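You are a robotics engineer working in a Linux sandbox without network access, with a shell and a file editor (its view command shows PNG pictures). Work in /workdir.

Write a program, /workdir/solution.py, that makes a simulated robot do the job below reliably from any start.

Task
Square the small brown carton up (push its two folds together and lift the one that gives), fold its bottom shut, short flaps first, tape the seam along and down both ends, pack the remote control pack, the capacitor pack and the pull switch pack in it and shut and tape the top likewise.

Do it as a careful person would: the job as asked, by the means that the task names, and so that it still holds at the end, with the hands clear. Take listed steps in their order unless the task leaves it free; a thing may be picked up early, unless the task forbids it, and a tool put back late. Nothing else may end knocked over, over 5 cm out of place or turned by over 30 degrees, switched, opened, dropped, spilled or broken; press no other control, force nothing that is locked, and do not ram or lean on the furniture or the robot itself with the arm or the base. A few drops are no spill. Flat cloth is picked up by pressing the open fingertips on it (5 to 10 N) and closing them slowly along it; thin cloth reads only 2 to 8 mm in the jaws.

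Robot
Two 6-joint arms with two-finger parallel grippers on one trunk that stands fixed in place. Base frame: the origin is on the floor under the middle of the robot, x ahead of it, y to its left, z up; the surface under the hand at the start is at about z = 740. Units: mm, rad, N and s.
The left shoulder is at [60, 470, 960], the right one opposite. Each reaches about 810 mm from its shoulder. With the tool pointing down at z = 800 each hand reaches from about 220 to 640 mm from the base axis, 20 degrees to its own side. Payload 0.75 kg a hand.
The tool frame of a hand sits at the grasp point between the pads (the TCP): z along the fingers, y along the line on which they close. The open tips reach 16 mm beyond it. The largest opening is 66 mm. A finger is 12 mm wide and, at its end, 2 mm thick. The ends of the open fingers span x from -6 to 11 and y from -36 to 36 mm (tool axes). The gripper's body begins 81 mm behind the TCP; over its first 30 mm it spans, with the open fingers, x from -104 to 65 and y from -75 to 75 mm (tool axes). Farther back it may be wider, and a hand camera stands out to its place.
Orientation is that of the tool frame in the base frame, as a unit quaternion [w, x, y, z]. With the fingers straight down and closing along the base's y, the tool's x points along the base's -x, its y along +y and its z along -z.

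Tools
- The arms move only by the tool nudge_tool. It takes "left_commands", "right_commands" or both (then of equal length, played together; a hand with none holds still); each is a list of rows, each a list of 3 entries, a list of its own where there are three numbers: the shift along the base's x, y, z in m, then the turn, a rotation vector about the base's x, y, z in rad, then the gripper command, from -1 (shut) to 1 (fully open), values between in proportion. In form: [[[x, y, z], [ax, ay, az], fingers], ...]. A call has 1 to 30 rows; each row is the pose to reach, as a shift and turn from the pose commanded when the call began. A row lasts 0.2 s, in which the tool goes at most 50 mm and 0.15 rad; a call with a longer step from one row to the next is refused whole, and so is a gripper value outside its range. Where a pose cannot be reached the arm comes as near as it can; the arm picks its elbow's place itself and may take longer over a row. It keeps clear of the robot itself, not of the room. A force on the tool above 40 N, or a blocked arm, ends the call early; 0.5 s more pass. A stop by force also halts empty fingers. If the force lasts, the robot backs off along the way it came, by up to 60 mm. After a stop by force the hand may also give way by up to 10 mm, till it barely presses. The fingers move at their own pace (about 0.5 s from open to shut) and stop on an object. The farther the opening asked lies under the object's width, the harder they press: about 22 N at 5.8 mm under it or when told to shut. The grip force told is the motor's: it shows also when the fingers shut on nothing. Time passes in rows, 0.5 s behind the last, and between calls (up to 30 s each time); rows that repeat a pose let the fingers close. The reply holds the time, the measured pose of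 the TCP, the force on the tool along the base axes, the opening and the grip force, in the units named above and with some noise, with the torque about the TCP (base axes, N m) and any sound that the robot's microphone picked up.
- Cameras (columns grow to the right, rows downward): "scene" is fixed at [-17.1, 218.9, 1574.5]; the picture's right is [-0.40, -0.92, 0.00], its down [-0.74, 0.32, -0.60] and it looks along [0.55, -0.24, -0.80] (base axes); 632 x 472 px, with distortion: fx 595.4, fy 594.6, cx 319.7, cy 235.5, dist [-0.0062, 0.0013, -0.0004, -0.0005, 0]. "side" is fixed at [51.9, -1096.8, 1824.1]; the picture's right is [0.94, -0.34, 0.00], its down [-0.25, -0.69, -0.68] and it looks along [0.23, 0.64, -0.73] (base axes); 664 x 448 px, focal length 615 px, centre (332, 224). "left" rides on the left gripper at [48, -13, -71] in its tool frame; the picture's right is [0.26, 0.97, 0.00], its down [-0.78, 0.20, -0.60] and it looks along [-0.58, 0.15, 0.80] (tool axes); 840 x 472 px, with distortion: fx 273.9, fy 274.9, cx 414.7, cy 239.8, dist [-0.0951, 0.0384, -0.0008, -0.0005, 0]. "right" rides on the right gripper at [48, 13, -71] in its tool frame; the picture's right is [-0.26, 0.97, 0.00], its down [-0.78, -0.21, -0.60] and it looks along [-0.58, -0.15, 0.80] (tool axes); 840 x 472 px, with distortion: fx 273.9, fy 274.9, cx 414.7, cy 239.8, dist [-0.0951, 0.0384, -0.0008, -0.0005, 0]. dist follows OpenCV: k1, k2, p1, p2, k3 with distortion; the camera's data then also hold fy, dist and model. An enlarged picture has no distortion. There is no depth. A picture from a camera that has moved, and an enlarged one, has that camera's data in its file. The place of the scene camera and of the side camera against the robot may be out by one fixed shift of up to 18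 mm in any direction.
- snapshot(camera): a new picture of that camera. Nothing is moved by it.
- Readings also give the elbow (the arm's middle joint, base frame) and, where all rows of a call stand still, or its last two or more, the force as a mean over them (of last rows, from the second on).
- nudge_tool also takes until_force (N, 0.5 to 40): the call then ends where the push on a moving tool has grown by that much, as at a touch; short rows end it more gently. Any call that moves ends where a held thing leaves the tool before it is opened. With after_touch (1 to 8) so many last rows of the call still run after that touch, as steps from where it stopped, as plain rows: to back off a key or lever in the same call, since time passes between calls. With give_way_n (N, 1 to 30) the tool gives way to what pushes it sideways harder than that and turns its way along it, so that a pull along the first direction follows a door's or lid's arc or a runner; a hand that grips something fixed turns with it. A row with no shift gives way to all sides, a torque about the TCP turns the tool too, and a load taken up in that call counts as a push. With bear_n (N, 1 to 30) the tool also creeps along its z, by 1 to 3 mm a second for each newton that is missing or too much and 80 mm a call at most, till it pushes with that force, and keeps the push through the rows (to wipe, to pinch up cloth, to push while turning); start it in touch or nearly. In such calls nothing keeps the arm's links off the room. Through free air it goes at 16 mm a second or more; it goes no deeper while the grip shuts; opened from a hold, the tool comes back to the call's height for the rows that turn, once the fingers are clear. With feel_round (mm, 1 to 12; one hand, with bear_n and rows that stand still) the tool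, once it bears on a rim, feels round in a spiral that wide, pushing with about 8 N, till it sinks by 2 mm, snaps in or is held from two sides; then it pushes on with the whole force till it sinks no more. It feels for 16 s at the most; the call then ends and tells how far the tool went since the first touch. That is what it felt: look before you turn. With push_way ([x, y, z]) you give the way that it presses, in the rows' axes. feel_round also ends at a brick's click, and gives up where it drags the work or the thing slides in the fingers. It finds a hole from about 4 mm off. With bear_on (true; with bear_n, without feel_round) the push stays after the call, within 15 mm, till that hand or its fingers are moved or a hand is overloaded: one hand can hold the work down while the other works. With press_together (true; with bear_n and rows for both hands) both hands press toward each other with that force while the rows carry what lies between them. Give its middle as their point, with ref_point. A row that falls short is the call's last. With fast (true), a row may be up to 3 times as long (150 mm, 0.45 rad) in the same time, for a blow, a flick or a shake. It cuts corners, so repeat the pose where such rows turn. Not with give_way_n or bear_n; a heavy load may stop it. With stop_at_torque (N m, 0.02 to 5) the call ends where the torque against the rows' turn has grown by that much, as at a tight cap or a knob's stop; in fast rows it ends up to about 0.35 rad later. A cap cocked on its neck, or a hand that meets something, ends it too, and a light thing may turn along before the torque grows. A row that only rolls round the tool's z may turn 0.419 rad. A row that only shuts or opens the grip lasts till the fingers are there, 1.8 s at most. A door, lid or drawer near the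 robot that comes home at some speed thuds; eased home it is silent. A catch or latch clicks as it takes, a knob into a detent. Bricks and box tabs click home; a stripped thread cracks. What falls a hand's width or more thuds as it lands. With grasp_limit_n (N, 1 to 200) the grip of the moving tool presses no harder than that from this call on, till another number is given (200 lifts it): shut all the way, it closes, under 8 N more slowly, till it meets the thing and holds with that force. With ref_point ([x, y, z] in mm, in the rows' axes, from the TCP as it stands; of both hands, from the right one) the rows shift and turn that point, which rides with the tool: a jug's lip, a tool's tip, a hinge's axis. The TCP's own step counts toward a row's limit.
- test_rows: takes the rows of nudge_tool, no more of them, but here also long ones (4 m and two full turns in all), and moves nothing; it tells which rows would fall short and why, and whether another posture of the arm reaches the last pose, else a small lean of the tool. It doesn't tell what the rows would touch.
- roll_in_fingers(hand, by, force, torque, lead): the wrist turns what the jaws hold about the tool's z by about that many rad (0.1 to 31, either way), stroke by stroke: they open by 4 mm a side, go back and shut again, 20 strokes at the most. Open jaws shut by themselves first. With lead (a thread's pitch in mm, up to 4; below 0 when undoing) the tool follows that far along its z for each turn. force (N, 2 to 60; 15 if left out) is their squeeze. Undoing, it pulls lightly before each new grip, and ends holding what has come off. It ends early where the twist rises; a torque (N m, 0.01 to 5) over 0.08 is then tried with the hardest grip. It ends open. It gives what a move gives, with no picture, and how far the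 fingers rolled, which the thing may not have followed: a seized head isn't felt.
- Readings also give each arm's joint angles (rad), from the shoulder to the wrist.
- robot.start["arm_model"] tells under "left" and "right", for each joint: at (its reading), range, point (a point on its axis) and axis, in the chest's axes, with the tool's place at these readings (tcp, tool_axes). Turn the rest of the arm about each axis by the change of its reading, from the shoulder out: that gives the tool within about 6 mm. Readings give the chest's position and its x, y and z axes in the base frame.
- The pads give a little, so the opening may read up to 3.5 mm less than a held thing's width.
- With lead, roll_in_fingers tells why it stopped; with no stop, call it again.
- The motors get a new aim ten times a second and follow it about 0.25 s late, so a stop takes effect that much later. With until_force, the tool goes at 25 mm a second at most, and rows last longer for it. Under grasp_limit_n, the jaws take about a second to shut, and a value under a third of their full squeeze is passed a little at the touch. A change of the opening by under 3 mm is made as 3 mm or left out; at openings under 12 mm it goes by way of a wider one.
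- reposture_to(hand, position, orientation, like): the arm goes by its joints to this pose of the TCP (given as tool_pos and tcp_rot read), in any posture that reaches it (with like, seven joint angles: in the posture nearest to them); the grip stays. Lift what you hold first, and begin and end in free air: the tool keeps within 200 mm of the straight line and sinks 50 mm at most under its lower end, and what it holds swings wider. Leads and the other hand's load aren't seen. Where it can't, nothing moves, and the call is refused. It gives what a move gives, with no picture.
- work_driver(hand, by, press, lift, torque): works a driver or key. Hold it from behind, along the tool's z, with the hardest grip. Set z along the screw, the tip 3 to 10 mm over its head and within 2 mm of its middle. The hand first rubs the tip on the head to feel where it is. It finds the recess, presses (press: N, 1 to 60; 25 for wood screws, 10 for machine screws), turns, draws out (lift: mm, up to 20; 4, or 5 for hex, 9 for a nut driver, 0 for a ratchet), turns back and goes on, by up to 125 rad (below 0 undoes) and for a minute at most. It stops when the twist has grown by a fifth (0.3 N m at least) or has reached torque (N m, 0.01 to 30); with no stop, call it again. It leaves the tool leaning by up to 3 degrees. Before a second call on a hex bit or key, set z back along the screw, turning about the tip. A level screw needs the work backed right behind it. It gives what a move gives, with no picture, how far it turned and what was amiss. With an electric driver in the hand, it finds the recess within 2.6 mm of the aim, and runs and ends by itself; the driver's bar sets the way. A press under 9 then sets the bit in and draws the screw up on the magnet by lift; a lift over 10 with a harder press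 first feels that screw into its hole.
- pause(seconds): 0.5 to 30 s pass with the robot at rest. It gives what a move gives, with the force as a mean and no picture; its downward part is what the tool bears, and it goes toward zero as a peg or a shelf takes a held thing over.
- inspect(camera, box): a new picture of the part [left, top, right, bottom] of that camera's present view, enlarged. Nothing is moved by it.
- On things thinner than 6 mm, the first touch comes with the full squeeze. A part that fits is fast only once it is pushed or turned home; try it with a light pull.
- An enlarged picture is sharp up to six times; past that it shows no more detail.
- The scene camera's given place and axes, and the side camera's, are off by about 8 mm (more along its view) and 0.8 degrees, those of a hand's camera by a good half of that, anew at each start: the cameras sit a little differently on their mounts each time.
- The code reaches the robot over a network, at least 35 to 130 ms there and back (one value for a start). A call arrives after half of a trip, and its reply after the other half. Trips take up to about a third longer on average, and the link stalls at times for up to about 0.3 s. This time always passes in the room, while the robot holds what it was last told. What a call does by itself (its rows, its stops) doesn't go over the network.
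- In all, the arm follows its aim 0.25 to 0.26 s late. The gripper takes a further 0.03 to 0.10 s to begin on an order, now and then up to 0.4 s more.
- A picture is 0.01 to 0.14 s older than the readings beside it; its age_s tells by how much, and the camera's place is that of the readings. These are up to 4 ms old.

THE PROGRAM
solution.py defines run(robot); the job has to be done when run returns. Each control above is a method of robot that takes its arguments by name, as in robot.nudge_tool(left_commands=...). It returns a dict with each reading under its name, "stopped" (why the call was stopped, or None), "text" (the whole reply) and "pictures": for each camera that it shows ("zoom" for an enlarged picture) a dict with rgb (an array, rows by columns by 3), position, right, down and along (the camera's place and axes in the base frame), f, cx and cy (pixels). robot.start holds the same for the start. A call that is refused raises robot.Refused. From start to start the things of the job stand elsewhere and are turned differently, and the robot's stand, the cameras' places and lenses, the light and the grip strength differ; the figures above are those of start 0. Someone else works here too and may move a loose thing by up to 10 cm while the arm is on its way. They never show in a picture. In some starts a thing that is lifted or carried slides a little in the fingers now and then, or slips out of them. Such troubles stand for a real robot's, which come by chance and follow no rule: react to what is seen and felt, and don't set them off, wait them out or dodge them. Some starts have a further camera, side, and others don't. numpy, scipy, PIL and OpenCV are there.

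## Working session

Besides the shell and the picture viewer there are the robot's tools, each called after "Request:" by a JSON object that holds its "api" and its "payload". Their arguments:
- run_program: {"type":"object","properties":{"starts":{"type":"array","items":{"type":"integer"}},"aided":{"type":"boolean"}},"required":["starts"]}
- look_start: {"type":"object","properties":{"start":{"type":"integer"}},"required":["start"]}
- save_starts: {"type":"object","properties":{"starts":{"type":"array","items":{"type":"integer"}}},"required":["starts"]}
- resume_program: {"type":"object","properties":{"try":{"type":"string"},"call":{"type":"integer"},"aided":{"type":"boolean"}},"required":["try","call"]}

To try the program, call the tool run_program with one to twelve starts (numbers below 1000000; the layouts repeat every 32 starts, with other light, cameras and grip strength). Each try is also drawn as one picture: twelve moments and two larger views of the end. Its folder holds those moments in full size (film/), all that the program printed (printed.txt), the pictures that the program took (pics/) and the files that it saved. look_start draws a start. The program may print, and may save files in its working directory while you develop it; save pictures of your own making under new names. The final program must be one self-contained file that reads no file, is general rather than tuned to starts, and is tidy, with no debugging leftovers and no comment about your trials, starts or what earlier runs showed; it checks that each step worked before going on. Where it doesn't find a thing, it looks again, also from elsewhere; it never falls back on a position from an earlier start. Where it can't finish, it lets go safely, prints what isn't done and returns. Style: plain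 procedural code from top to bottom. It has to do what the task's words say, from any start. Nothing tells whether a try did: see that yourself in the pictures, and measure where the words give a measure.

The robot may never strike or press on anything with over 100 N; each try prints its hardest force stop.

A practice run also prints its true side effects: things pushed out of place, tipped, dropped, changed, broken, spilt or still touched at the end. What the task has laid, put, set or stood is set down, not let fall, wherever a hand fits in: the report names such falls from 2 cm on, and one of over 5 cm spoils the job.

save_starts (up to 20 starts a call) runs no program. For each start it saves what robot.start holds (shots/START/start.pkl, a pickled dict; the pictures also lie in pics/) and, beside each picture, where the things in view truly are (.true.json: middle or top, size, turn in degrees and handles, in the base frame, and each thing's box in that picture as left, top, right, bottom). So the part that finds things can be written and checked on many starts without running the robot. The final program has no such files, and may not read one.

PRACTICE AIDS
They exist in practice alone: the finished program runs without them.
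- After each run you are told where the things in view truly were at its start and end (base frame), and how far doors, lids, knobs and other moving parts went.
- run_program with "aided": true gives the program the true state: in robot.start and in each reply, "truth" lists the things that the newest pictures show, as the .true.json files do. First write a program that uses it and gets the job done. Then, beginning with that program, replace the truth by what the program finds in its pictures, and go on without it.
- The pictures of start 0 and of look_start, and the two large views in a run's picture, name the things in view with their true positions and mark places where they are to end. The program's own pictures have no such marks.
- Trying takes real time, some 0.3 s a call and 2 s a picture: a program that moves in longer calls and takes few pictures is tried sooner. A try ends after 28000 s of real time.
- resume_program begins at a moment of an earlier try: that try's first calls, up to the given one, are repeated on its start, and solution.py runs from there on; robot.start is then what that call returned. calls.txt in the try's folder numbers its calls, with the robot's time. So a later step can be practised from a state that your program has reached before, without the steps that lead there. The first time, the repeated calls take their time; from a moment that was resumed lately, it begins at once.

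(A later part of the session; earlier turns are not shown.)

View /workdir/view/a.png

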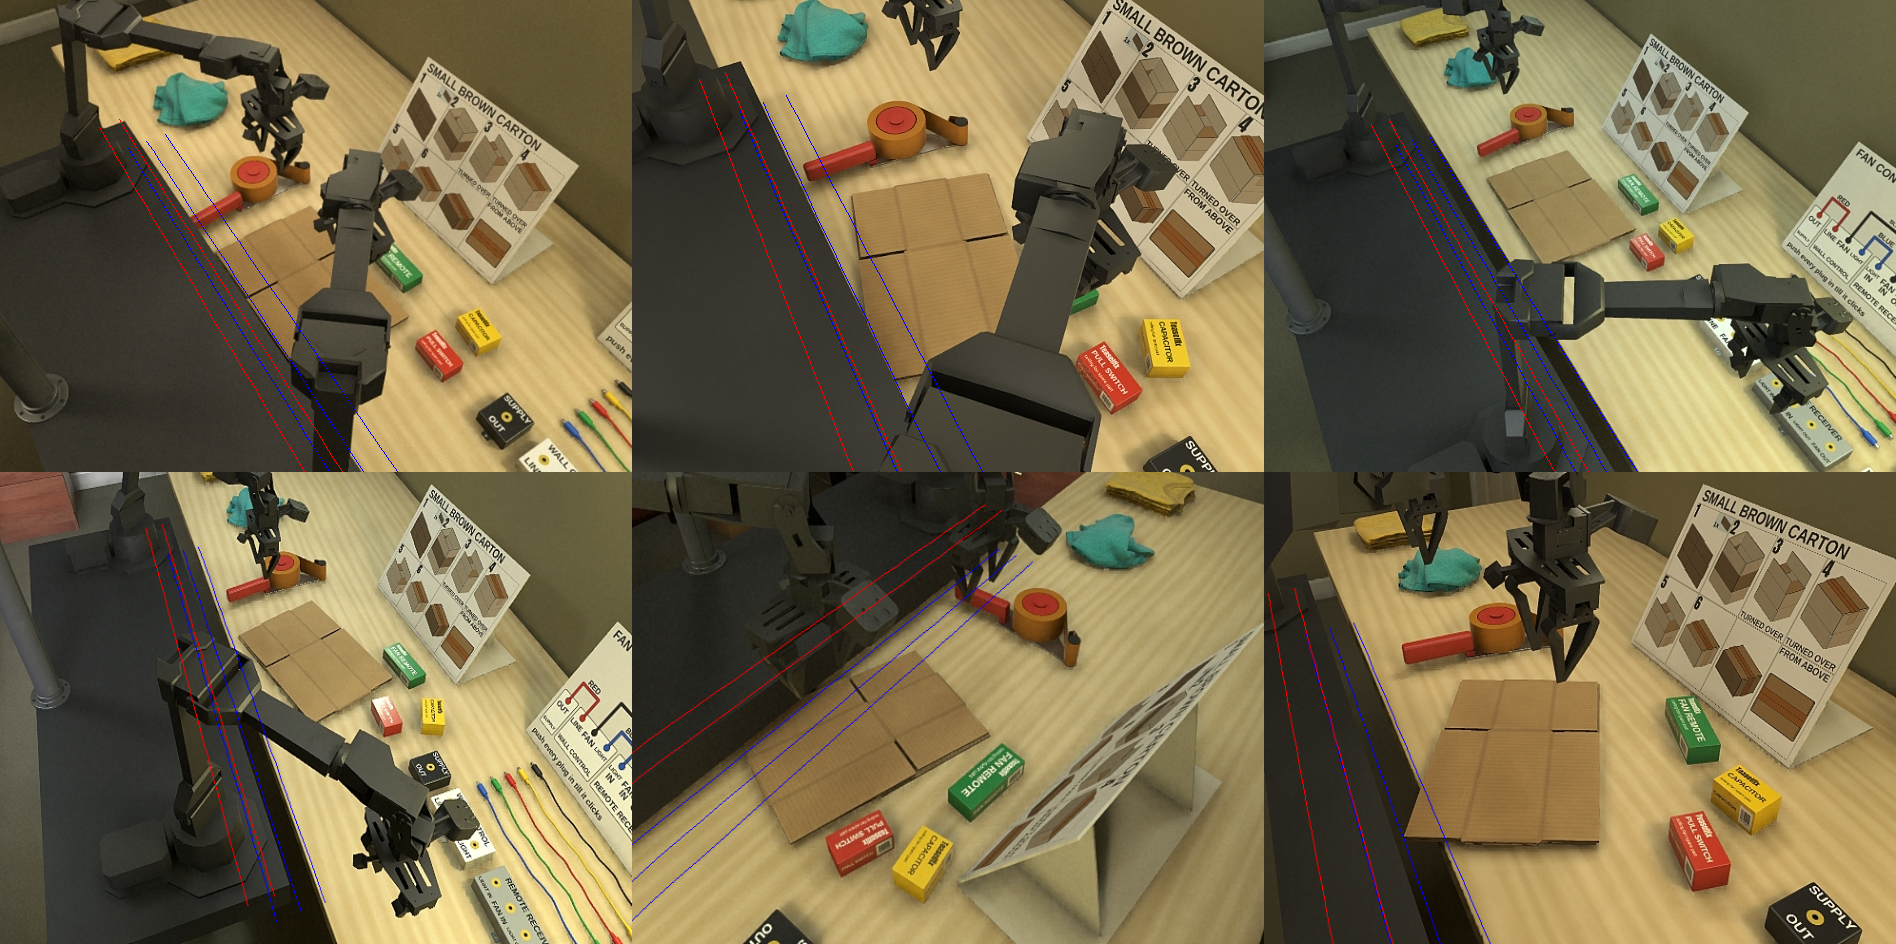

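```bash
cd /workdir; ls; ls dev tools runs; nproc; free -g
```

```text
__pycache__
dev
pics
runs
shots
solution.py
start0
tools
view
dev:
cam.py
e1.py
e2.py
e3.py
e3b.py
e4.py
e5.py
kin.py
lib0.py
lib1.py

runs:
003_start4
004_start4
005_start4
006_start4
007_start4
008_start4
009_start24
009_start25
010_start24
011_start24
012_start24

tools:
env.py
last.sh
mk.sh
mont.py
summ.py
2
               total        used        free      shared  buff/cache   available
Mem:               3           0           3           0           0           3
Swap:              0           0           0
```

```bash
cd /workdir; cat dev/lib0.py dev/kin.py dev/cam.py dev/lib1.py; cat tools/env.py tools/mk.sh tools/last.sh tools/mont.py
```

```text
import time, builtins
import numpy as np
import cv2
from scipy.spatial.transform import Rotation as Rot

LOG = open('log.txt', 'w')
def print(*a, **k):
    builtins.print(*a, file=LOG, flush=True)
HANDS = ('left', 'right')
S = {}
def V(*a): return np.array(a, float)
def unit(v):
    v = np.asarray(v, float); return v / np.linalg.norm(v)
def rv(v): return Rot.from_rotvec(np.asarray(v, float)).as_matrix()
def logr(R): return Rot.from_matrix(R).as_rotvec()
def rz(d): return rv([0, 0, np.radians(d)])
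def ry(d): return rv([0, np.radians(d), 0])
def rx(d): return rv([np.radians(d), 0, 0])
def qR(q): return Rot.from_quat([q[1], q[2], q[3], q[0]]).as_matrix()
def Rq(R):
    x, y, z, w = Rot.from_matrix(R).as_quat(); return [float(w), float(x), float(y), float(z)]
def frame(z, y):
    z = unit(z); y = np.asarray(y, float); y = unit(y - z * (y @ z))
    return np.column_stack([np.cross(y, z), y, z])
DOWN = frame([0, 0, -1], [0, 1, 0])
def f1(v): return np.round(np.asarray(v, float), 1).tolist()

def take(r):
    if 'truth' in r:
        for t in r['truth']: S['T'][t['name'].replace('small brown carton', 'c').replace(' flap', '')] = t
        S['seen'] = [t['name'].replace('small brown carton', 'c').replace(' flap', '') for t in r['truth']]
    if 'left_tool_pos' in r:
        S['r'] = r
        for h in HANDS:
            S[h]['p'] = np.array(r[h + '_tool_pos']); S[h]['R'] = qR(r[h + '_tcp_rot'])
            S[h]['F'] = np.array(r[h + '_force']); S[h]['w'] = r[h + '_opening']; S[h]['q'] = np.array(r[h + '_joint angles'])
    return r
def init(robot, cmd=None):
    S['robot'] = robot; S['T'] = {}; S['n'] = 0; S['t0'] = time.time()
    for h in HANDS: S[h] = {}
    take(robot.start)
    for h in HANDS:
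        S[h]['cp'] = S[h]['p'].copy(); S[h]['cR'] = S[h]['R'].copy(); S[h]['g'] = 1.0 if S[h]['w'] > 60 else -1.0
    if cmd:
        for h in HANDS:
            S[h]['cp'] = V(*cmd[h][0]); S[h]['cR'] = qR(cmd[h][1]); S[h]['g'] = cmd[h][2]
def mark(name=''):
    print('MARK', name, 'call', S['n'], {h: (np.round(S[h]['cp'], 2).tolist(), np.round(Rq(S[h]['cR']), 5).tolist(), S[h]['g']) for h in HANDS})
def call(name, **k):
    r = getattr(S['robot'], name)(**k); S['n'] += 1
    return take(r)
def play(rows, **k):
    """rows: dict hand -> list of (p, R, g)."""
    n = len(next(iter(rows.values())))
    for i in range(0, n, 30):
        a = {}
        for h, rr in rows.items():
            a[h + '_commands'] = [[((p - S[h]['cp']) / 1000).tolist(), logr(R @ S[h]['cR'].T).tolist(), float(g)] for p, R, g in rr[i:i + 30]]
        r = call('nudge_tool', **a, **k)
        for h, rr in rows.items():
            p, R, g = rr[i:i + 30][-1]; S[h]['cp'], S[h]['cR'], S[h]['g'] = p.copy(), R.copy(), g
        extra = [l for l in r['text'].split('\n') if not l.startswith(('left_', 'right_', 'chest', 'clock', 'left joints', 'right joints'))]
        if extra: print('   TEXT', str(extra)[:260])
        if r['stopped']:
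            for h in rows: S[h]['cp'], S[h]['cR'] = S[h]['p'].copy(), S[h]['R'].copy()
            return r
    return r
def path(**k):
    """path(left=[(p,R,g),...], right=[...], step=mm per row)"""
    step = k.pop('step', 35); astep = k.pop('astep', 0.12); hold = k.pop('hold', 0)
    way = {h: k.pop(h) for h in HANDS if h in k}
    cur = {h: (S[h]['cp'], S[h]['cR'], S[h]['g']) for h in way}
    rows = {h: [] for h in way}
    for i in range(len(next(iter(way.values())))):
        tg = {h: tuple(c if w is None else w for c, w in zip(cur[h], way[h][i])) for h in way}
        tg = {h: (np.asarray(t[0], float), t[1], t[2]) for h, t in tg.items()}
        n = max(1, *[int(np.ceil(max(np.linalg.norm(tg[h][0] - cur[h][0]) / step, np.linalg.norm(logr(tg[h][1] @ cur[h][1].T)) / astep) - 1e-6)) for h in way])
        for h in way:
            d = logr(tg[h][1] @ cur[h][1].T)
            for j in range(1, n + 1):
                rows[h].append((cur[h][0] + (tg[h][0] - cur[h][0]) * j / n, rv(d * j / n) @ cur[h][1], tg[h][2]))
        cur = tg
    for h in way: rows[h] += [rows[h][-1]] * hold
    return play(rows, **k)
def go(h, p=None, R=None, g=None, **k): return path(**{h: [(p, R, g)]}, **k)
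def by(h, d, **k): return go(h, S[h]['cp'] + V(*d), **k)
def settle(h, p, R=None, n=2, **k):
    for i in range(n):
        e = np.asarray(p) - S[h]['p']
        Rn = None if R is None else R @ S[h]['R'].T @ S[h]['cR']
        if np.linalg.norm(e) < 1.5: break
        go(h, S[h]['cp'] + e, Rn, **k)
def snap(c): return call('snapshot', camera=c)['pictures'][c]
def zoom(c, box): return call('inspect', camera=c, box=[int(b) for b in box])['pictures']['zoom']
def proj(cam, P):
    d = np.asarray(P, float) - cam['position']
    return V(cam['cx'] + cam['f'] * (d @ cam['right']) / (d @ cam['along']), cam['cy'] + cam['f'] * (d @ cam['down']) / (d @ cam['along']))
def look(c, P, size=300):
    cam = S['cams'][c]; u = proj(cam, P); s = size / 2 * cam['f'] / ((np.asarray(P) - cam['position']) @ cam['along'])
    H, W = cam['rgb'].shape[:2]
    return zoom(c, [max(0, u[0] - s * 1.33), max(0, u[1] - s), min(W, u[0] + s * 1.33), min(H, u[1] + s)])
def cams():
    S['cams'] = {c: (S['robot'].start['pictures'][c] if c in S['robot'].start.get('pictures', {}) and c in ('scene', 'side') else snap(c)) for c in ('scene', 'side')}
def st(tag='', hands=HANDS):
    print(f"[{S['n']}] t={S['r']['clock']:.0f} rt={time.time()-S['t0']:.0f} {tag}", *[f"{h[0].upper()} p{f1(S[h]['p'])} e{f1(S[h]['p']-S[h]['cp'])} a{f1(np.degrees(logr(S[h]['R']@S[h]['cR'].T)))} F{f1(S[h]['F'])} w{S[h]['w']}" for h in hands])
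def tr():
    T = S['T']; o = []
    for n in S.get('show', ('c',)):
        if n in T: o.append(f"{n}{'' if n in S['seen'] else '?'} {[int(x) for x in T[n]['centre']]} y{T[n]['yaw']:.0f} t{T[n]['tilt']:.0f}")
    for n in ('c right wall', 'c left wall', 'c back wall', 'c left bottom', 'c right bottom', 'c front bottom', 'c back bottom', 'c left top', 'c right top', 'c front top', 'c back top'):
        if n in T: o.append(''.join(w[0] for w in n.split()[1:]).upper() + f"{'' if n in S['seen'] else '?'}={T[n]['now']:.0f}")
    print('      ', ' '.join(o))
SHOULDER = {'left': V(60, 470, 960), 'right': V(60, -470, 960)}
MIRROR = {'left': V(-1, 1, 1, -1, 1, -1), 'right': V(1, 1, 1, 1, 1, 1)}
UPPER, BEND, FORE, WRIST = 305.9, 0.196, 300.0, 199.7
QLO, QHI = V(-3.054, -1.815, 0.035, -3.054, -1.832, -3.054), V(3.054, 1.221, 3.106, 3.054, 2.199, 3.054)
def six(h, q): return np.asarray(q)[[0, 1, 3, 4, 5, 6]] * MIRROR[h]
def Rz(a):
    c, s = np.cos(a), np.sin(a); return np.array([[c, -s, 0], [s, c, 0], [0, 0, 1.0]])
def Ry(a):
    c, s = np.cos(a), np.sin(a); return np.array([[c, 0, s], [0, 1.0, 0], [-s, 0, c]])
def fk(h, a, full=False):
    R1 = Rz(a[0]); s = SHOULDER[h]
    e = s + R1 @ Ry(a[1] + BEND)[:, 2] * UPPER
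    R3 = R1 @ Ry(a[1] + a[2]); w = e + R3[:, 2] * FORE
    R4 = R3 @ Rz(a[3]); R = R4 @ Ry(a[4]) @ Rz(a[5]); p = w + R[:, 2] * WRIST
    if not full: return p, R
    axes = np.array([V(0, 0, 1), R1[:, 1], R1[:, 1], R3[:, 2], R4[:, 1], R[:, 2]]); pts = np.array([s, s, e, w, w, w])
    return p, R, np.vstack([np.cross(axes, p - pts).T, axes.T]), pts
def ik(h, p, R, near):
    d = p - R[:, 2] * WRIST - SHOULDER[h]; D = np.linalg.norm(d)
    c = (D * D - UPPER ** 2 - FORE ** 2) / (2 * UPPER * FORE)
    el = np.arccos(np.clip(c, -1, 1))
    up = np.arctan2(np.hypot(d[0], d[1]), d[2]) - np.arctan2(FORE * np.sin(el), UPPER + FORE * np.cos(el))
    a1, a2, a3 = np.arctan2(d[1], d[0]), up - BEND, el + BEND
    M = (Rz(a1) @ Ry(a2 + a3)).T @ R
    best = None
    for sg in (1, -1):
        a = V(a1, a2, a3, np.arctan2(sg * M[1, 2], sg * M[0, 2]), sg * np.arccos(np.clip(M[2, 2], -1, 1)), np.arctan2(sg * M[2, 1], -sg * M[2, 0]))
        a[[3, 5]] = near[[3, 5]] + (a[[3, 5]] - near[[3, 5]] + np.pi) % (2 * np.pi) - np.pi
        if best is None or np.abs(a - near).sum() < np.abs(best - near).sum(): best = a
    return best, D
def project(cam, P):
    d = np.asarray(P, float) - cam['position']
    z = np.maximum(d @ cam['along'], 1.0); x, y = d @ cam['right'] / z, d @ cam['down'] / z
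    if 'dist' in cam:
        k1, k2, p1, p2, _ = cam['dist']; r2 = np.minimum(x * x + y * y, 4.5); s = 1 + k1 * r2 + k2 * r2 * r2
        x, y = x * s + 2 * p1 * x * y + p2 * (r2 + 2 * x * x), y * s + p1 * (r2 + 2 * y * y) + 2 * p2 * x * y
    return np.stack([cam['cx'] + cam['f'] * x, cam['cy'] + cam.get('fy', cam['f']) * y], -1)
def moved(cam, dp, dR, about):
    c = dict(cam); c['position'] = about + dR @ (cam['position'] - about) + dp
    for k in ('right', 'down', 'along'): c[k] = dR @ cam[k]
    return c
def sample(img, uv):
    uv = np.asarray(uv, np.float32); sh = uv.shape[:-1]; uv = uv.reshape(-1, 2); n = len(uv)
    pad = -n % 512; uv = np.vstack([uv, np.zeros((pad, 2), np.float32)]).reshape(-1, 512, 2)
    o = cv2.remap(img, uv[..., 0], uv[..., 1], cv2.INTER_LINEAR, borderMode=cv2.BORDER_REPLICATE)
    return o.reshape((-1,) + img.shape[2:])[:n].reshape(sh + img.shape[2:])
def ortho(cam, x0, x1, y0, y1, z, res=1.0):
    X, Y = np.meshgrid(np.arange(x1, x0, -res), np.arange(y1, y0, -res), indexing='ij')
    return sample(cam['rgb'], project(cam, np.stack([X, Y, np.full_like(X, z)], -1)))
DEAD = V(.002, .014, .009, .006, .008, .003)
SAG = V(0, 0, 0, 0, 0, 0)
KP = V(90, 265, 227, 20, 37, 10)
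CAL = {24: dict(left=np.radians([0.66, -0.04, 0.23, -1.24, -0.19, -2.05]), right=np.radians([-0.8, -0.47, 0.72, 1.87, -0.85, -0.7])),
       25: dict(left=np.radians([-1.59, 0.45, -0.71, 3.54, -0.46, -2.19]), right=np.radians([-0.11, 0.71, -0.85, -0.31, 1.27, 0.74]))}
X, Y, Z = V(1, 0, 0), V(0, 1, 0), V(0, 0, 1)
def tilt(d, deg, roll=0):
    """points down and along d; roll 0: jaws across d, big camera on the d side"""
    z = np.cos(np.radians(deg)) * V(0, 0, -1) + np.sin(np.radians(deg)) * unit(d)
    return frame(z, np.cross(Z, d)) @ rz(roll)
def az(deg): return rz(deg) @ X
def call(name, **k):
    r = getattr(S['robot'], name)(**k); S['n'] += 1
    if 'truth' in r:
        for t in r['truth']: S['T'][t['name'].replace('small brown carton', 'c').replace(' flap', '')] = t
        S['seen'] = [t['name'].replace('small brown carton', 'c').replace(' flap', '') for t in r['truth']]
    if 'left_tool_pos' in r: read(r)
    return r
def read(r):
    S['r'] = r
    for h in HANDS:
        s = S[h]; s['q'] = ik(h, V(*r[h + '_tool_pos']), qR(r[h + '_tcp_rot']), six(h, r[h + '_joint angles']))[0]
        if np.abs(s['q'] - six(h, r[h + '_joint angles'])).max() > .004: s['q'] = six(h, r[h + '_joint angles'])
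        s['p'], s['R'] = fk(h, s['q'] + s['dq']); s['F'] = V(*r[h + '_force']); s['M'] = V(*r[h + '_moment']); s['w'] = r[h + '_opening']
def init(robot, cal=None, resume=None):
    S.update(robot=robot, T={}, n=0, t0=time.time(), log=[])
    if resume:
        import pickle
        S.update(pickle.load(open(resume, 'rb')))
        if 'left_tool_pos' in robot.start: read(robot.start)
        return
    for t in robot.start['truth']: S['T'][t['name'].replace('small brown carton', 'c').replace(' flap', '')] = t
    S['seen'] = list(S['T'])
    for h in HANDS: S[h] = dict(dq=CAL[cal][h] if cal else np.zeros(6), g=1.0, play=np.zeros(6), bias=np.zeros(6), push=np.zeros(3))
    read(robot.start); cams()
    for h in HANDS:
        s = S[h]; p, R = fk(h, s['q']); s['a'] = s['q'] + s['dq']
        s['cmd'] = (p + Z * 6, R)
        call('reposture_to', hand=h, position=s['cmd'][0].tolist(), orientation=Rq(R), like=list(robot.start[h + '_joint angles']))
        s['cp'], s['cR'] = fk(h, s['a'])
def mark(name):
    import pickle
    pickle.dump({k: S[k] for k in S if k not in ('robot', 't0', 'log')}, open(f'{name}.pkl', 'wb')); pickle.dump(S['log'], open('log.pkl', 'wb'))
    print('MARK', name, 'call', S['n'])
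def play(rows, **k):
    """rows: hand -> list of (true joint angles, grip, push force)."""
    n = len(next(iter(rows.values()))); i = 0
    while i < n:
        args = {}; end = {}; m = min(30, n - i)
        for h, rr in rows.items():
            s = S[h]; p0, R0 = s['cmd']; a0, pl = s['a'], s['play']; out = []; last = s['cmd']
            for a, g, F in rr[i:i + m]:
                pl = np.clip(pl + 6 * (a - a0), -DEAD, DEAD); a0 = a
                J = fk(h, a, True)[2]
                ac = a - s['dq'] + pl + s['bias'] + J[:3].T @ F / 1000 / KP
                p, R = fk(h, ac); d = p - last[0]; w = logr(R @ last[1].T); f = 3 if k.get('fast') else 1
                p = last[0] + d * min(1, 49.5 * f / (np.linalg.norm(d) + 1e-9)); R = rv(w * min(1, .148 * f / (np.linalg.norm(w) + 1e-9))) @ last[1]; last = (p, R)
                out.append([((p - p0) / 1000).tolist(), logr(R @ R0.T).tolist(), float(g)])
            args[h + '_commands'] = out; end[h] = dict(cmd=last, a=a, play=pl, g=g, push=F, ac=ac)
        r = call('nudge_tool', **args, **k); i += m
        for h in rows:
            S[h].update(end[h]); S[h]['cp'], S[h]['cR'] = fk(h, S[h]['a'])
            S['log'].append(dict(h=h, stop=r['stopped'], **{k: S[h][k] for k in ('q', 'ac', 'a', 'dq', 'play', 'bias', 'F', 'M', 'push')}))
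        extra = [l for l in r['text'].split('\n') if not l.startswith(('left_', 'right_', 'chest', 'clock', 'left joints', 'right joints'))]
        if extra: print('   TEXT', str(extra)[:260])
        if r['stopped']:
            for h in rows:
                s = S[h]
                if h in r['stopped'] or 'blocked' not in r['stopped']:
                    s['cmd'] = fk(h, s['q']); s['a'] = s['q'] + s['dq']; s['cp'], s['cR'] = s['p'], s['R']; s['play'] = np.zeros(6); s['push'] = np.zeros(3)
            return r
    return r
def check(h, a, D):
    if D > 604 or np.any(a < QLO) or np.any(a > QHI): print('   LIMIT', h, np.round(a, 2), round(D))
def path(step=30, astep=.11, hold=0, joint=False, **k):
    """path(left=[(p, R, g[, push]), ...], right=[...]); None keeps the value"""
    way = {h: k.pop(h) for h in HANDS if h in k}
    cur = {h: (S[h]['cp'], S[h]['cR'], S[h]['g'], S[h]['push']) for h in way}; a = {h: S[h]['a'] for h in way}
    rows = {h: [] for h in way}
    for i in range(len(next(iter(way.values())))):
        tg = {h: tuple(c if w is None else w for c, w in zip(cur[h], tuple(way[h][i]) + (None,) * 3)) for h in way}
        n = max(1, *[int(np.ceil(max(np.linalg.norm(tg[h][0] - cur[h][0]) / step, np.linalg.norm(logr(tg[h][1] @ cur[h][1].T)) / astep) - 1e-6)) for h in way])
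        if joint:
            b = {h: ik_free(h, tg[h][0], tg[h][1], a[h]) for h in way}
            for h in way:
                ps = [fk(h, a[h] + (b[h] - a[h]) * t) for t in np.linspace(0, 1, 11)]
                n = max(n, *[int(np.ceil(10 * max(np.linalg.norm(u[0] - v[0]) / step, np.linalg.norm(logr(u[1] @ v[1].T)) / astep))) for u, v in zip(ps, ps[1:])])
        for h in way:
            d = logr(tg[h][1] @ cur[h][1].T); a0 = a[h]
            for j in range(1, n + 1):
                if joint: a[h] = a0 + (b[h] - a0) * j / n
                else:
                    a[h], D = ik(h, cur[h][0] + (tg[h][0] - cur[h][0]) * j / n, rv(d * j / n) @ cur[h][1], a[h])
                    if j == n: check(h, a[h], D)
                rows[h].append((a[h], tg[h][2], cur[h][3] + (tg[h][3] - cur[h][3]) * j / n))
        cur = tg
    for h in way: rows[h] += [rows[h][-1]] * hold
    return play(rows, **k)
def ik_free(h, p, R, near):
    a, D = ik(h, p, R, near); c = []
    for b in (a, a + V(0, 0, 0, np.pi, -2 * a[4], np.pi)):
        b = b.copy(); b[[3, 5]] = (b[[3, 5]] + np.pi) % (2 * np.pi) - np.pi
        c.append((np.abs(b - near).sum() + 100 * (np.any(b < QLO + .05) or np.any(b > QHI - .05)) + 3 * max(0, abs(b[3]) - 1.6), b))
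    a = min(c, key=lambda t: t[0])[1]; check(h, a, D)
    return a
def go(h, p=None, R=None, g=None, push=None, **k): return path(**{h: [(p, R, g, push)]}, **k)
def by(h, d, **k): return go(h, S[h]['cp'] + V(*d), **k)
def trim(*hs, n=1):
    for i in range(n):
        todo = [h for h in hs if np.linalg.norm(S[h]['p'] - S[h]['cp']) > 1.5]
        if not todo: return
        for h in todo:
            s = S[h]; e = s['a'] - s['dq'] - s['q']
            s['play'] = np.where(np.abs(e) > .002, np.sign(e) * DEAD * np.where(e * s['play'] > 0, 1, .7), s['play']); s['bias'] = s['bias'] + e * .8
        play({h: [(S[h]['a'], S[h]['g'], S[h]['push'])] for h in todo})
def st(tag='', hands=HANDS):
    print(f"[{S['n']}] t={S['r']['clock']:.0f} {tag}", *[f"{h[0].upper()} p{f1(S[h]['p'])} e{f1(S[h]['p']-S[h]['cp'])} F{np.round(S[h]['F']).astype(int).tolist()} w{S[h]['w']:.0f}" for h in hands])
def true_cam(h, cam):
    p, R = fk(h, S[h]['q']); c = moved(cam, S[h]['p'] - p, S[h]['R'] @ R.T, p); return c
def aim(h, P, d, up, dist):
    """pose that puts the hand camera dist from P, looking along d, picture's top toward up"""
    sg = 1 if h == 'right' else -1
    al, dn = unit(V(-.58, -.15 * sg, .80)), unit(V(-.78, -.21 * sg, -.60))
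    R = frame(d, -np.asarray(up, float)) @ frame(al, dn).T
    return P - unit(d) * dist - R @ V(48, 13 * sg, -71), R
import os, sys, pickle, builtins
os.chdir('/tmp')
exec(open('/workdir/dev/lib0.py').read()); exec(open('/workdir/dev/kin.py').read()); exec(open('/workdir/dev/cam.py').read())
os.chdir('/workdir')
print = builtins.print
np.set_printoptions(precision=2, suppress=True, linewidth=200)
import json, glob
def loadpic(f):
    c = json.load(open(f[:-4] + '.json')); c = {k: (np.array(v, float) if isinstance(v, list) else v) for k, v in c.items()}
    c['rgb'] = cv2.imread(f)[:, :, ::-1].copy(); return c
def shot(s):
    d = pickle.load(open(f'/workdir/shots/{s}/start.pkl', 'rb')); T = {}
    for f in glob.glob(f'/workdir/shots/{s}/pics/*.true.json'):
        for t in json.load(open(f))['things']: T[t['name'].replace('small brown carton', 'c').replace(' flap', '')] = t
    return d, T
def show(im, name='a'): cv2.imwrite(f'/workdir/view/{name}.png', np.ascontiguousarray(im[:, :, ::-1] if im.ndim == 3 else im))
#!/bin/bash
cd /workdir; cat dev/lib0.py dev/kin.py dev/cam.py dev/lib1.py "$@" > solution.py; python3 -m py_compile solution.py && echo ok
#!/bin/bash
cd /workdir; R=$(ls -d runs/* | sort -t/ -k2 -n | tail -1); echo $R; cat $R/log.txt | cut -c1-330; cat $R/printed.txt | tail -15
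import sys, cv2, numpy as np
out=sys.argv[1]; cols=int(sys.argv[2]); w=int(sys.argv[3]); fs=sys.argv[4:]
ims=[]
for f in fs:
    im=cv2.imread(f); h=int(im.shape[0]*w/im.shape[1]); im=cv2.resize(im,(w,h),interpolation=cv2.INTER_AREA if w<im.shape[1] else cv2.INTER_CUBIC)
    cv2.putText(im,f.split('/')[-1][:-4],(4,16),0,0.5,(0,255,255),1); ims.append(im)
H=max(i.shape[0] for i in ims)
ims=[np.vstack([i,np.zeros((H-i.shape[0],w,3),np.uint8)]) for i in ims]
while len(ims)%cols: ims.append(np.zeros_like(ims[0]))
cv2.imwrite(out,np.vstack([np.hstack(ims[i:i+cols]) for i in range(0,len(ims),cols)]))
```

View /workdir/start0/pics/000_scene.png

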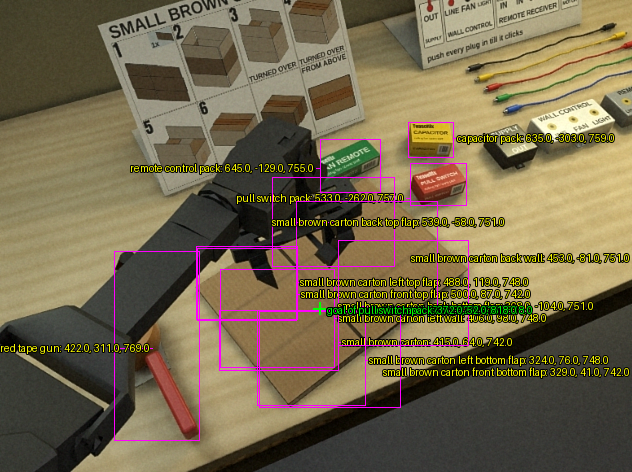

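```bash
cd /workdir; cat dev/e3.py; echo ------; cat dev/e3b.py; echo -----; cat dev/e5.py; cat runs/012_start24/log.txt; ls runs/012_start24 runs/012_start24/pics; cat runs/011_start24/log.txt
```

```text
def run(robot):
    init(robot, 24)
    T = S['T']; c = V(*T['c']['centre']); u = rz(T['c']['yaw']) @ V(1,0,0); 
    A = c - u*110; C = c + u*260
    RL = tilt(u, 35); RR = tilt(-u, 8)
    tip = lambda P, R: P - R[:,2]*16
    path(left=[(tip(A-u*14+Z*100,RL),RL,0.6)], right=[(tip(C+u*18+Z*100,RR),RR,0.6)], joint=True); st()
    path(left=[(tip(A-u*14+Z*15,RL),RL,0.6)], right=[(tip(C+u*18+Z*15,RR),RR,0.6)]); st(); trim(*HANDS, n=2); st()
    path(left=[(S['left']['cp']-Z*17,)], right=[(S['right']['cp']-Z*14,)], step=8); st()
    by('left', u*6); by('right', -u*14, step=10); st(); tr()
    look('side', S['right']['p'], 150); look('scene', S['left']['p'], 150); mark('a')
    for F in (4,8,12,16,20):
        path(left=[(None,None,None,u*F-Z*F*.2)], right=[(None,None,None,-u*F+Z*1.5)], hold=1); st(); tr()
        if T['c right wall']['now']>5: break
    for i in range(4):
        by('right', -u*1+Z*5); st(); tr()
    look('side', S['right']['p'], 250)
    mark('b')
------
def run(robot):
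    init(robot, resume='/workdir/runs/010_start24/b.pkl')
    T = S['T']; u = V(0,-1,0); B = V(381,12,743)
    R = S['right']['cR']
    def arc(th): return B + 150*(np.cos(np.radians(th))*u + np.sin(np.radians(th))*Z)
    off = S['right']['p'] - arc(9); off[0] = 0; print(off)
    go('left', push=u*4-Z*2)
    for th,F in ((15,8),(25,4),(40,2),(55,1),(68,1)):
        go('right', arc(th)+off - Z*3, push=-u*F, step=10); st(th); tr()
    look('scene', B+Z*60, 400)
    go('right', S['right']['cp']+u*60, push=Z*0); st('off'); tr()
    for i in range(3):
        call('pause', seconds=3); tr()
    look('scene', B+Z*60, 400)
    mark('c')
-----
import pickle
def run(robot):
    init(robot, 24); T = S['T']; P = []
    g = V(418,355,769); e = az(10); n = az(100)
    for q, d, dist, box in ((g+e*20, -Z, 260, [230,0,600,472]), (g+e*115-n*30, -Z, 150, [330,150,500,330]), (g+e*115-n*30, -Z-n*1.0+e*0.1, 170, [330,150,500,330])):
        p, R = aim('left', q, d, -e if d[1]==0 else -Z, dist)
        go('left', p, R, joint=True); trim('left'); st()
        P.append(true_cam('left', zoom('left', box)))
    pickle.dump(P, open('P.pkl','wb')); mark('a')
[4] t=5  L p[436.6, 355.5, 940.3] e[1.7, -3.1, -2.0] F[1, 0, -2] w66 R p[275.7, -83.6, 1064.8] e[-0.6, -0.8, -0.7] F[-4, -6, -3] w66
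[7] t=8  L p[534.1, 345.1, 831.8] e[0.5, -0.4, -0.5] F[-10, 2, 1] w66 R p[275.8, -83.6, 1065.0] e[-0.5, -0.8, -0.5] F[-2, -4, -3] w66
[10] t=13  L p[522.5, 403.9, 825.4] e[2.0, -0.4, -0.5] F[7, -1, -2] w66 R p[275.9, -83.3, 1065.2] e[-0.4, -0.5, -0.3] F[-2, -4, -1] w66
MARK a call 11
runs/012_start24:
P.pkl
a.pkl
calls.txt
film
film.png
log.pkl
log.txt
pics
printed.txt
solution.py

runs/012_start24/pics:
000_left.json
000_left.png
000_right.json
000_right.png
000_scene.json
000_scene.png
000_side.json
000_side.png
006_zoom.json
006_zoom.png
009_zoom.json
009_zoom.png
013_zoom.json
013_zoom.png
[ 0.         -5.37022666 15.74789343]
[23] t=24 15 L p[382.5, 237.9, 763.7] e[4.5, -4.3, 10.6] F[-3, 11, 22] w54 R p[388.1, -137.2, 798.5] e[7.1, 1.1, 4.0] F[1, -8, -5] w53
       c [382, 125, 746] y-90 t2 RW=10 LW=10 BW=170 LB=0 RB=-0 FB=0 BB?=0 LT=0 RT=-0 FT=0 BT=0
[24] t=25 25 L p[382.2, 238.0, 763.4] e[4.2, -4.2, 10.3] F[-3, 11, 22] w54 R p[387.0, -134.7, 819.4] e[6.0, -5.4, 0.2] F[1, -6, -4] w53
       c [382, 126, 755] y-90 t7 RW=6 LW=6 BW=175 LB=0 RB=-0 FB=0 BB?=0 LT=0 RT=-0 FT=0 BT=0
[25] t=27 40 L p[382.6, 238.6, 763.4] e[4.6, -3.6, 10.3] F[-4, 12, 24] w54 R p[396.1, -127.3, 852.8] e[15.1, -19.0, 0.6] F[0, -10, -2] w53
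       c [382, 128, 765] y-90 t12 RW=6 LW=6 BW=175 LB=0 RB=-0 FB=0 BB?=0 LT=0 RT=-0 FT=0 BT=0
[26] t=28 55 L p[383.7, 240.1, 764.6] e[5.7, -2.1, 11.5] F[-8, 16, 30] w54 R p[398.7, -101.0, 879.2] e[17.7, -21.6, 0.6] F[-5, -13, 1] w53
       c [383, 125, 751] y-90 t5 RW=37 LW=37 BW=143 LB=0 RB=-0 FB=0 BB?=0 LT=0 RT=-0 FT=0 BT=0
[27] t=30 68 L p[385.6, 242.9, 762.2] e[7.6, 0.7, 9.1] F[-1, 9, 16] w53 R p[387.5, -56.5, 897.0] e[6.5, -6.9, 2.2] F[-5, -9, 0] w53
       c [386, 120, 742] y-89 t0 RW=66 LW=66 BW=114 LB=0 RB=-0 FB?=0 BB=0 LT=0 RT=-0 FT=0 BT=0
[29] t=31 off L p[383.3, 242.6, 757.6] e[5.3, 0.5, 4.5] F[-1, 8, 10] w53 R p[383.8, -110.6, 896.6] e[2.8, -1.0, 1.8] F[5, 6, -1] w53
       c [386, 118, 742] y-89 t0 RW=18 LW=18 BW=162 LB=-0 RB=-0 FB=0 BB=0 LT=-0 RT?=-0 FT=-0 BT=0
       c [386, 118, 742] y-89 t0 RW=18 LW=18 BW=162 LB=-0 RB=-0 FB=0 BB=0 LT=-0 RT?=-0 FT=-0 BT=0
       c [386, 118, 742] y-89 t0 RW=18 LW=18 BW=162 LB=-0 RB=-0 FB=0 BB=0 LT=-0 RT?=-0 FT=-0 BT=0
       c [386, 118, 742] y-89 t0 RW=18 LW=18 BW=162 LB=-0 RB=-0 FB=0 BB=0 LT=-0 RT?=-0 FT=-0 BT=0
MARK c call 33
```

```bash
cd /workdir; ls view; ls runs/00*/pics | head -120
```

```text
a.png
scenes0.png
scenes1.png
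runs/003_start4/pics:
000_left.json
000_left.png
000_right.json
000_right.png
000_scene.json
000_scene.png
000_side.json
000_side.png
001_zoom.json
001_zoom.png
002_zoom.json
002_zoom.png
003_zoom.json
003_zoom.png
004_zoom.json
004_zoom.png
005_zoom.json
005_zoom.png
006_side.json
006_side.png

runs/004_start4/pics:
000_left.json
000_left.png
000_right.json
000_right.png
000_scene.json
000_scene.png
000_side.json
000_side.png
002_left.json
002_left.png
004_left.json
004_left.png
008_zoom.json
008_zoom.png
009_zoom.json
009_zoom.png
018_scene.json
018_scene.png
019_left.json
019_left.png
020_right.json
020_right.png

runs/005_start4/pics:
021_right.json
021_right.png
022_scene.json
022_scene.png
023_side.json
023_side.png
031_zoom.json
031_zoom.png
032_zoom.json
032_zoom.png
037_zoom.json
037_zoom.png

runs/006_start4/pics:
022_right.json
022_right.png
023_scene.json
023_scene.png
024_side.json
024_side.png
032_zoom.json
032_zoom.png
033_zoom.json
033_zoom.png
039_zoom.json
039_zoom.png

runs/007_start4/pics:
022_right.json
022_right.png
023_scene.json
023_scene.png
024_side.json
024_side.png
033_zoom.json
033_zoom.png
034_zoom.json
034_zoom.png
040_zoom.json
040_zoom.png

runs/008_start4/pics:
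000_left.json
000_left.png
000_right.json
000_right.png
000_scene.json
000_scene.png
000_side.json
000_side.png
008_zoom.json
008_zoom.png
009_zoom.json
009_zoom.png
020_zoom.json
020_zoom.png

runs/009_start24/pics:
000_left.json
000_left.png
000_right.json
000_right.png
000_scene.json
000_scene.png
000_side.json
000_side.png
003_left.json
003_left.png
008_left.json
008_left.png
013_left.json
013_left.png
017_left.json
```

```bash
cd /workdir; python3 tools/mont.py view/a.png 2 700 runs/012_start24/pics/006_zoom.png runs/012_start24/pics/009_zoom.png runs/012_start24/pics/013_zoom.png runs/012_start24/pics/000_side.png
```

```text
(no output)
```

View /workdir/view/a.png

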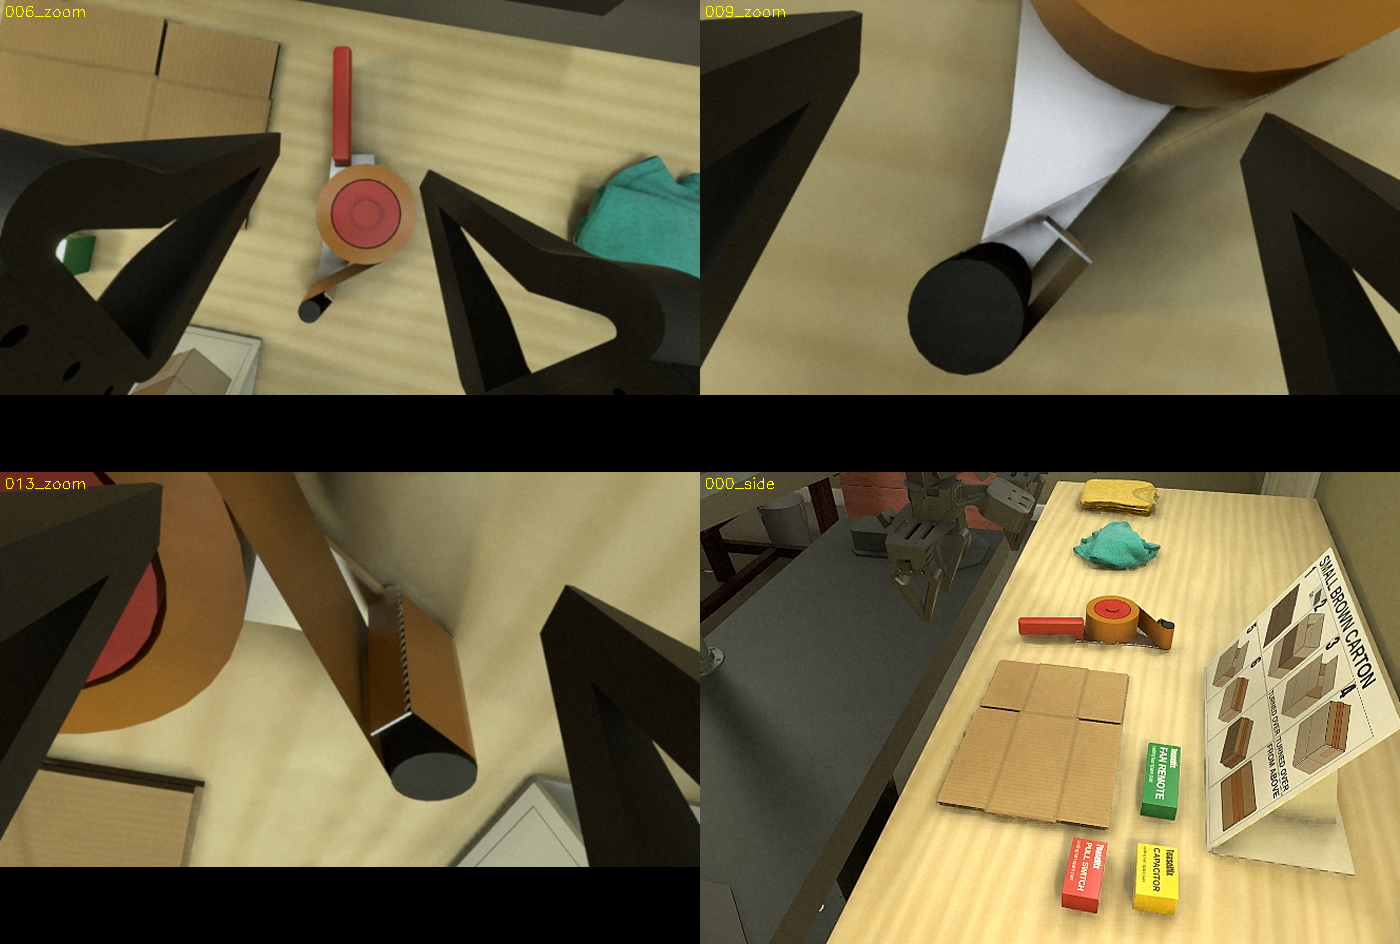

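```bash
cd /workdir; python3 tools/mont.py view/a.png 3 520 runs/003_start4/pics/00[1-5]_zoom.png; cat runs/012_start24/printed.txt; cat runs/012_start24/calls.txt | head -20
```

```text
1 0.9 s reposture_to
2 1.7 s reposture_to
3 4.3 s nudge_tool
4 5.2 s nudge_tool
5 5.3 s inspect
6 7.2 s nudge_tool
7 8.0 s nudge_tool
8 8.2 s inspect
9 12.0 s nudge_tool
10 12.9 s nudge_tool
11 13.0 s inspect
```

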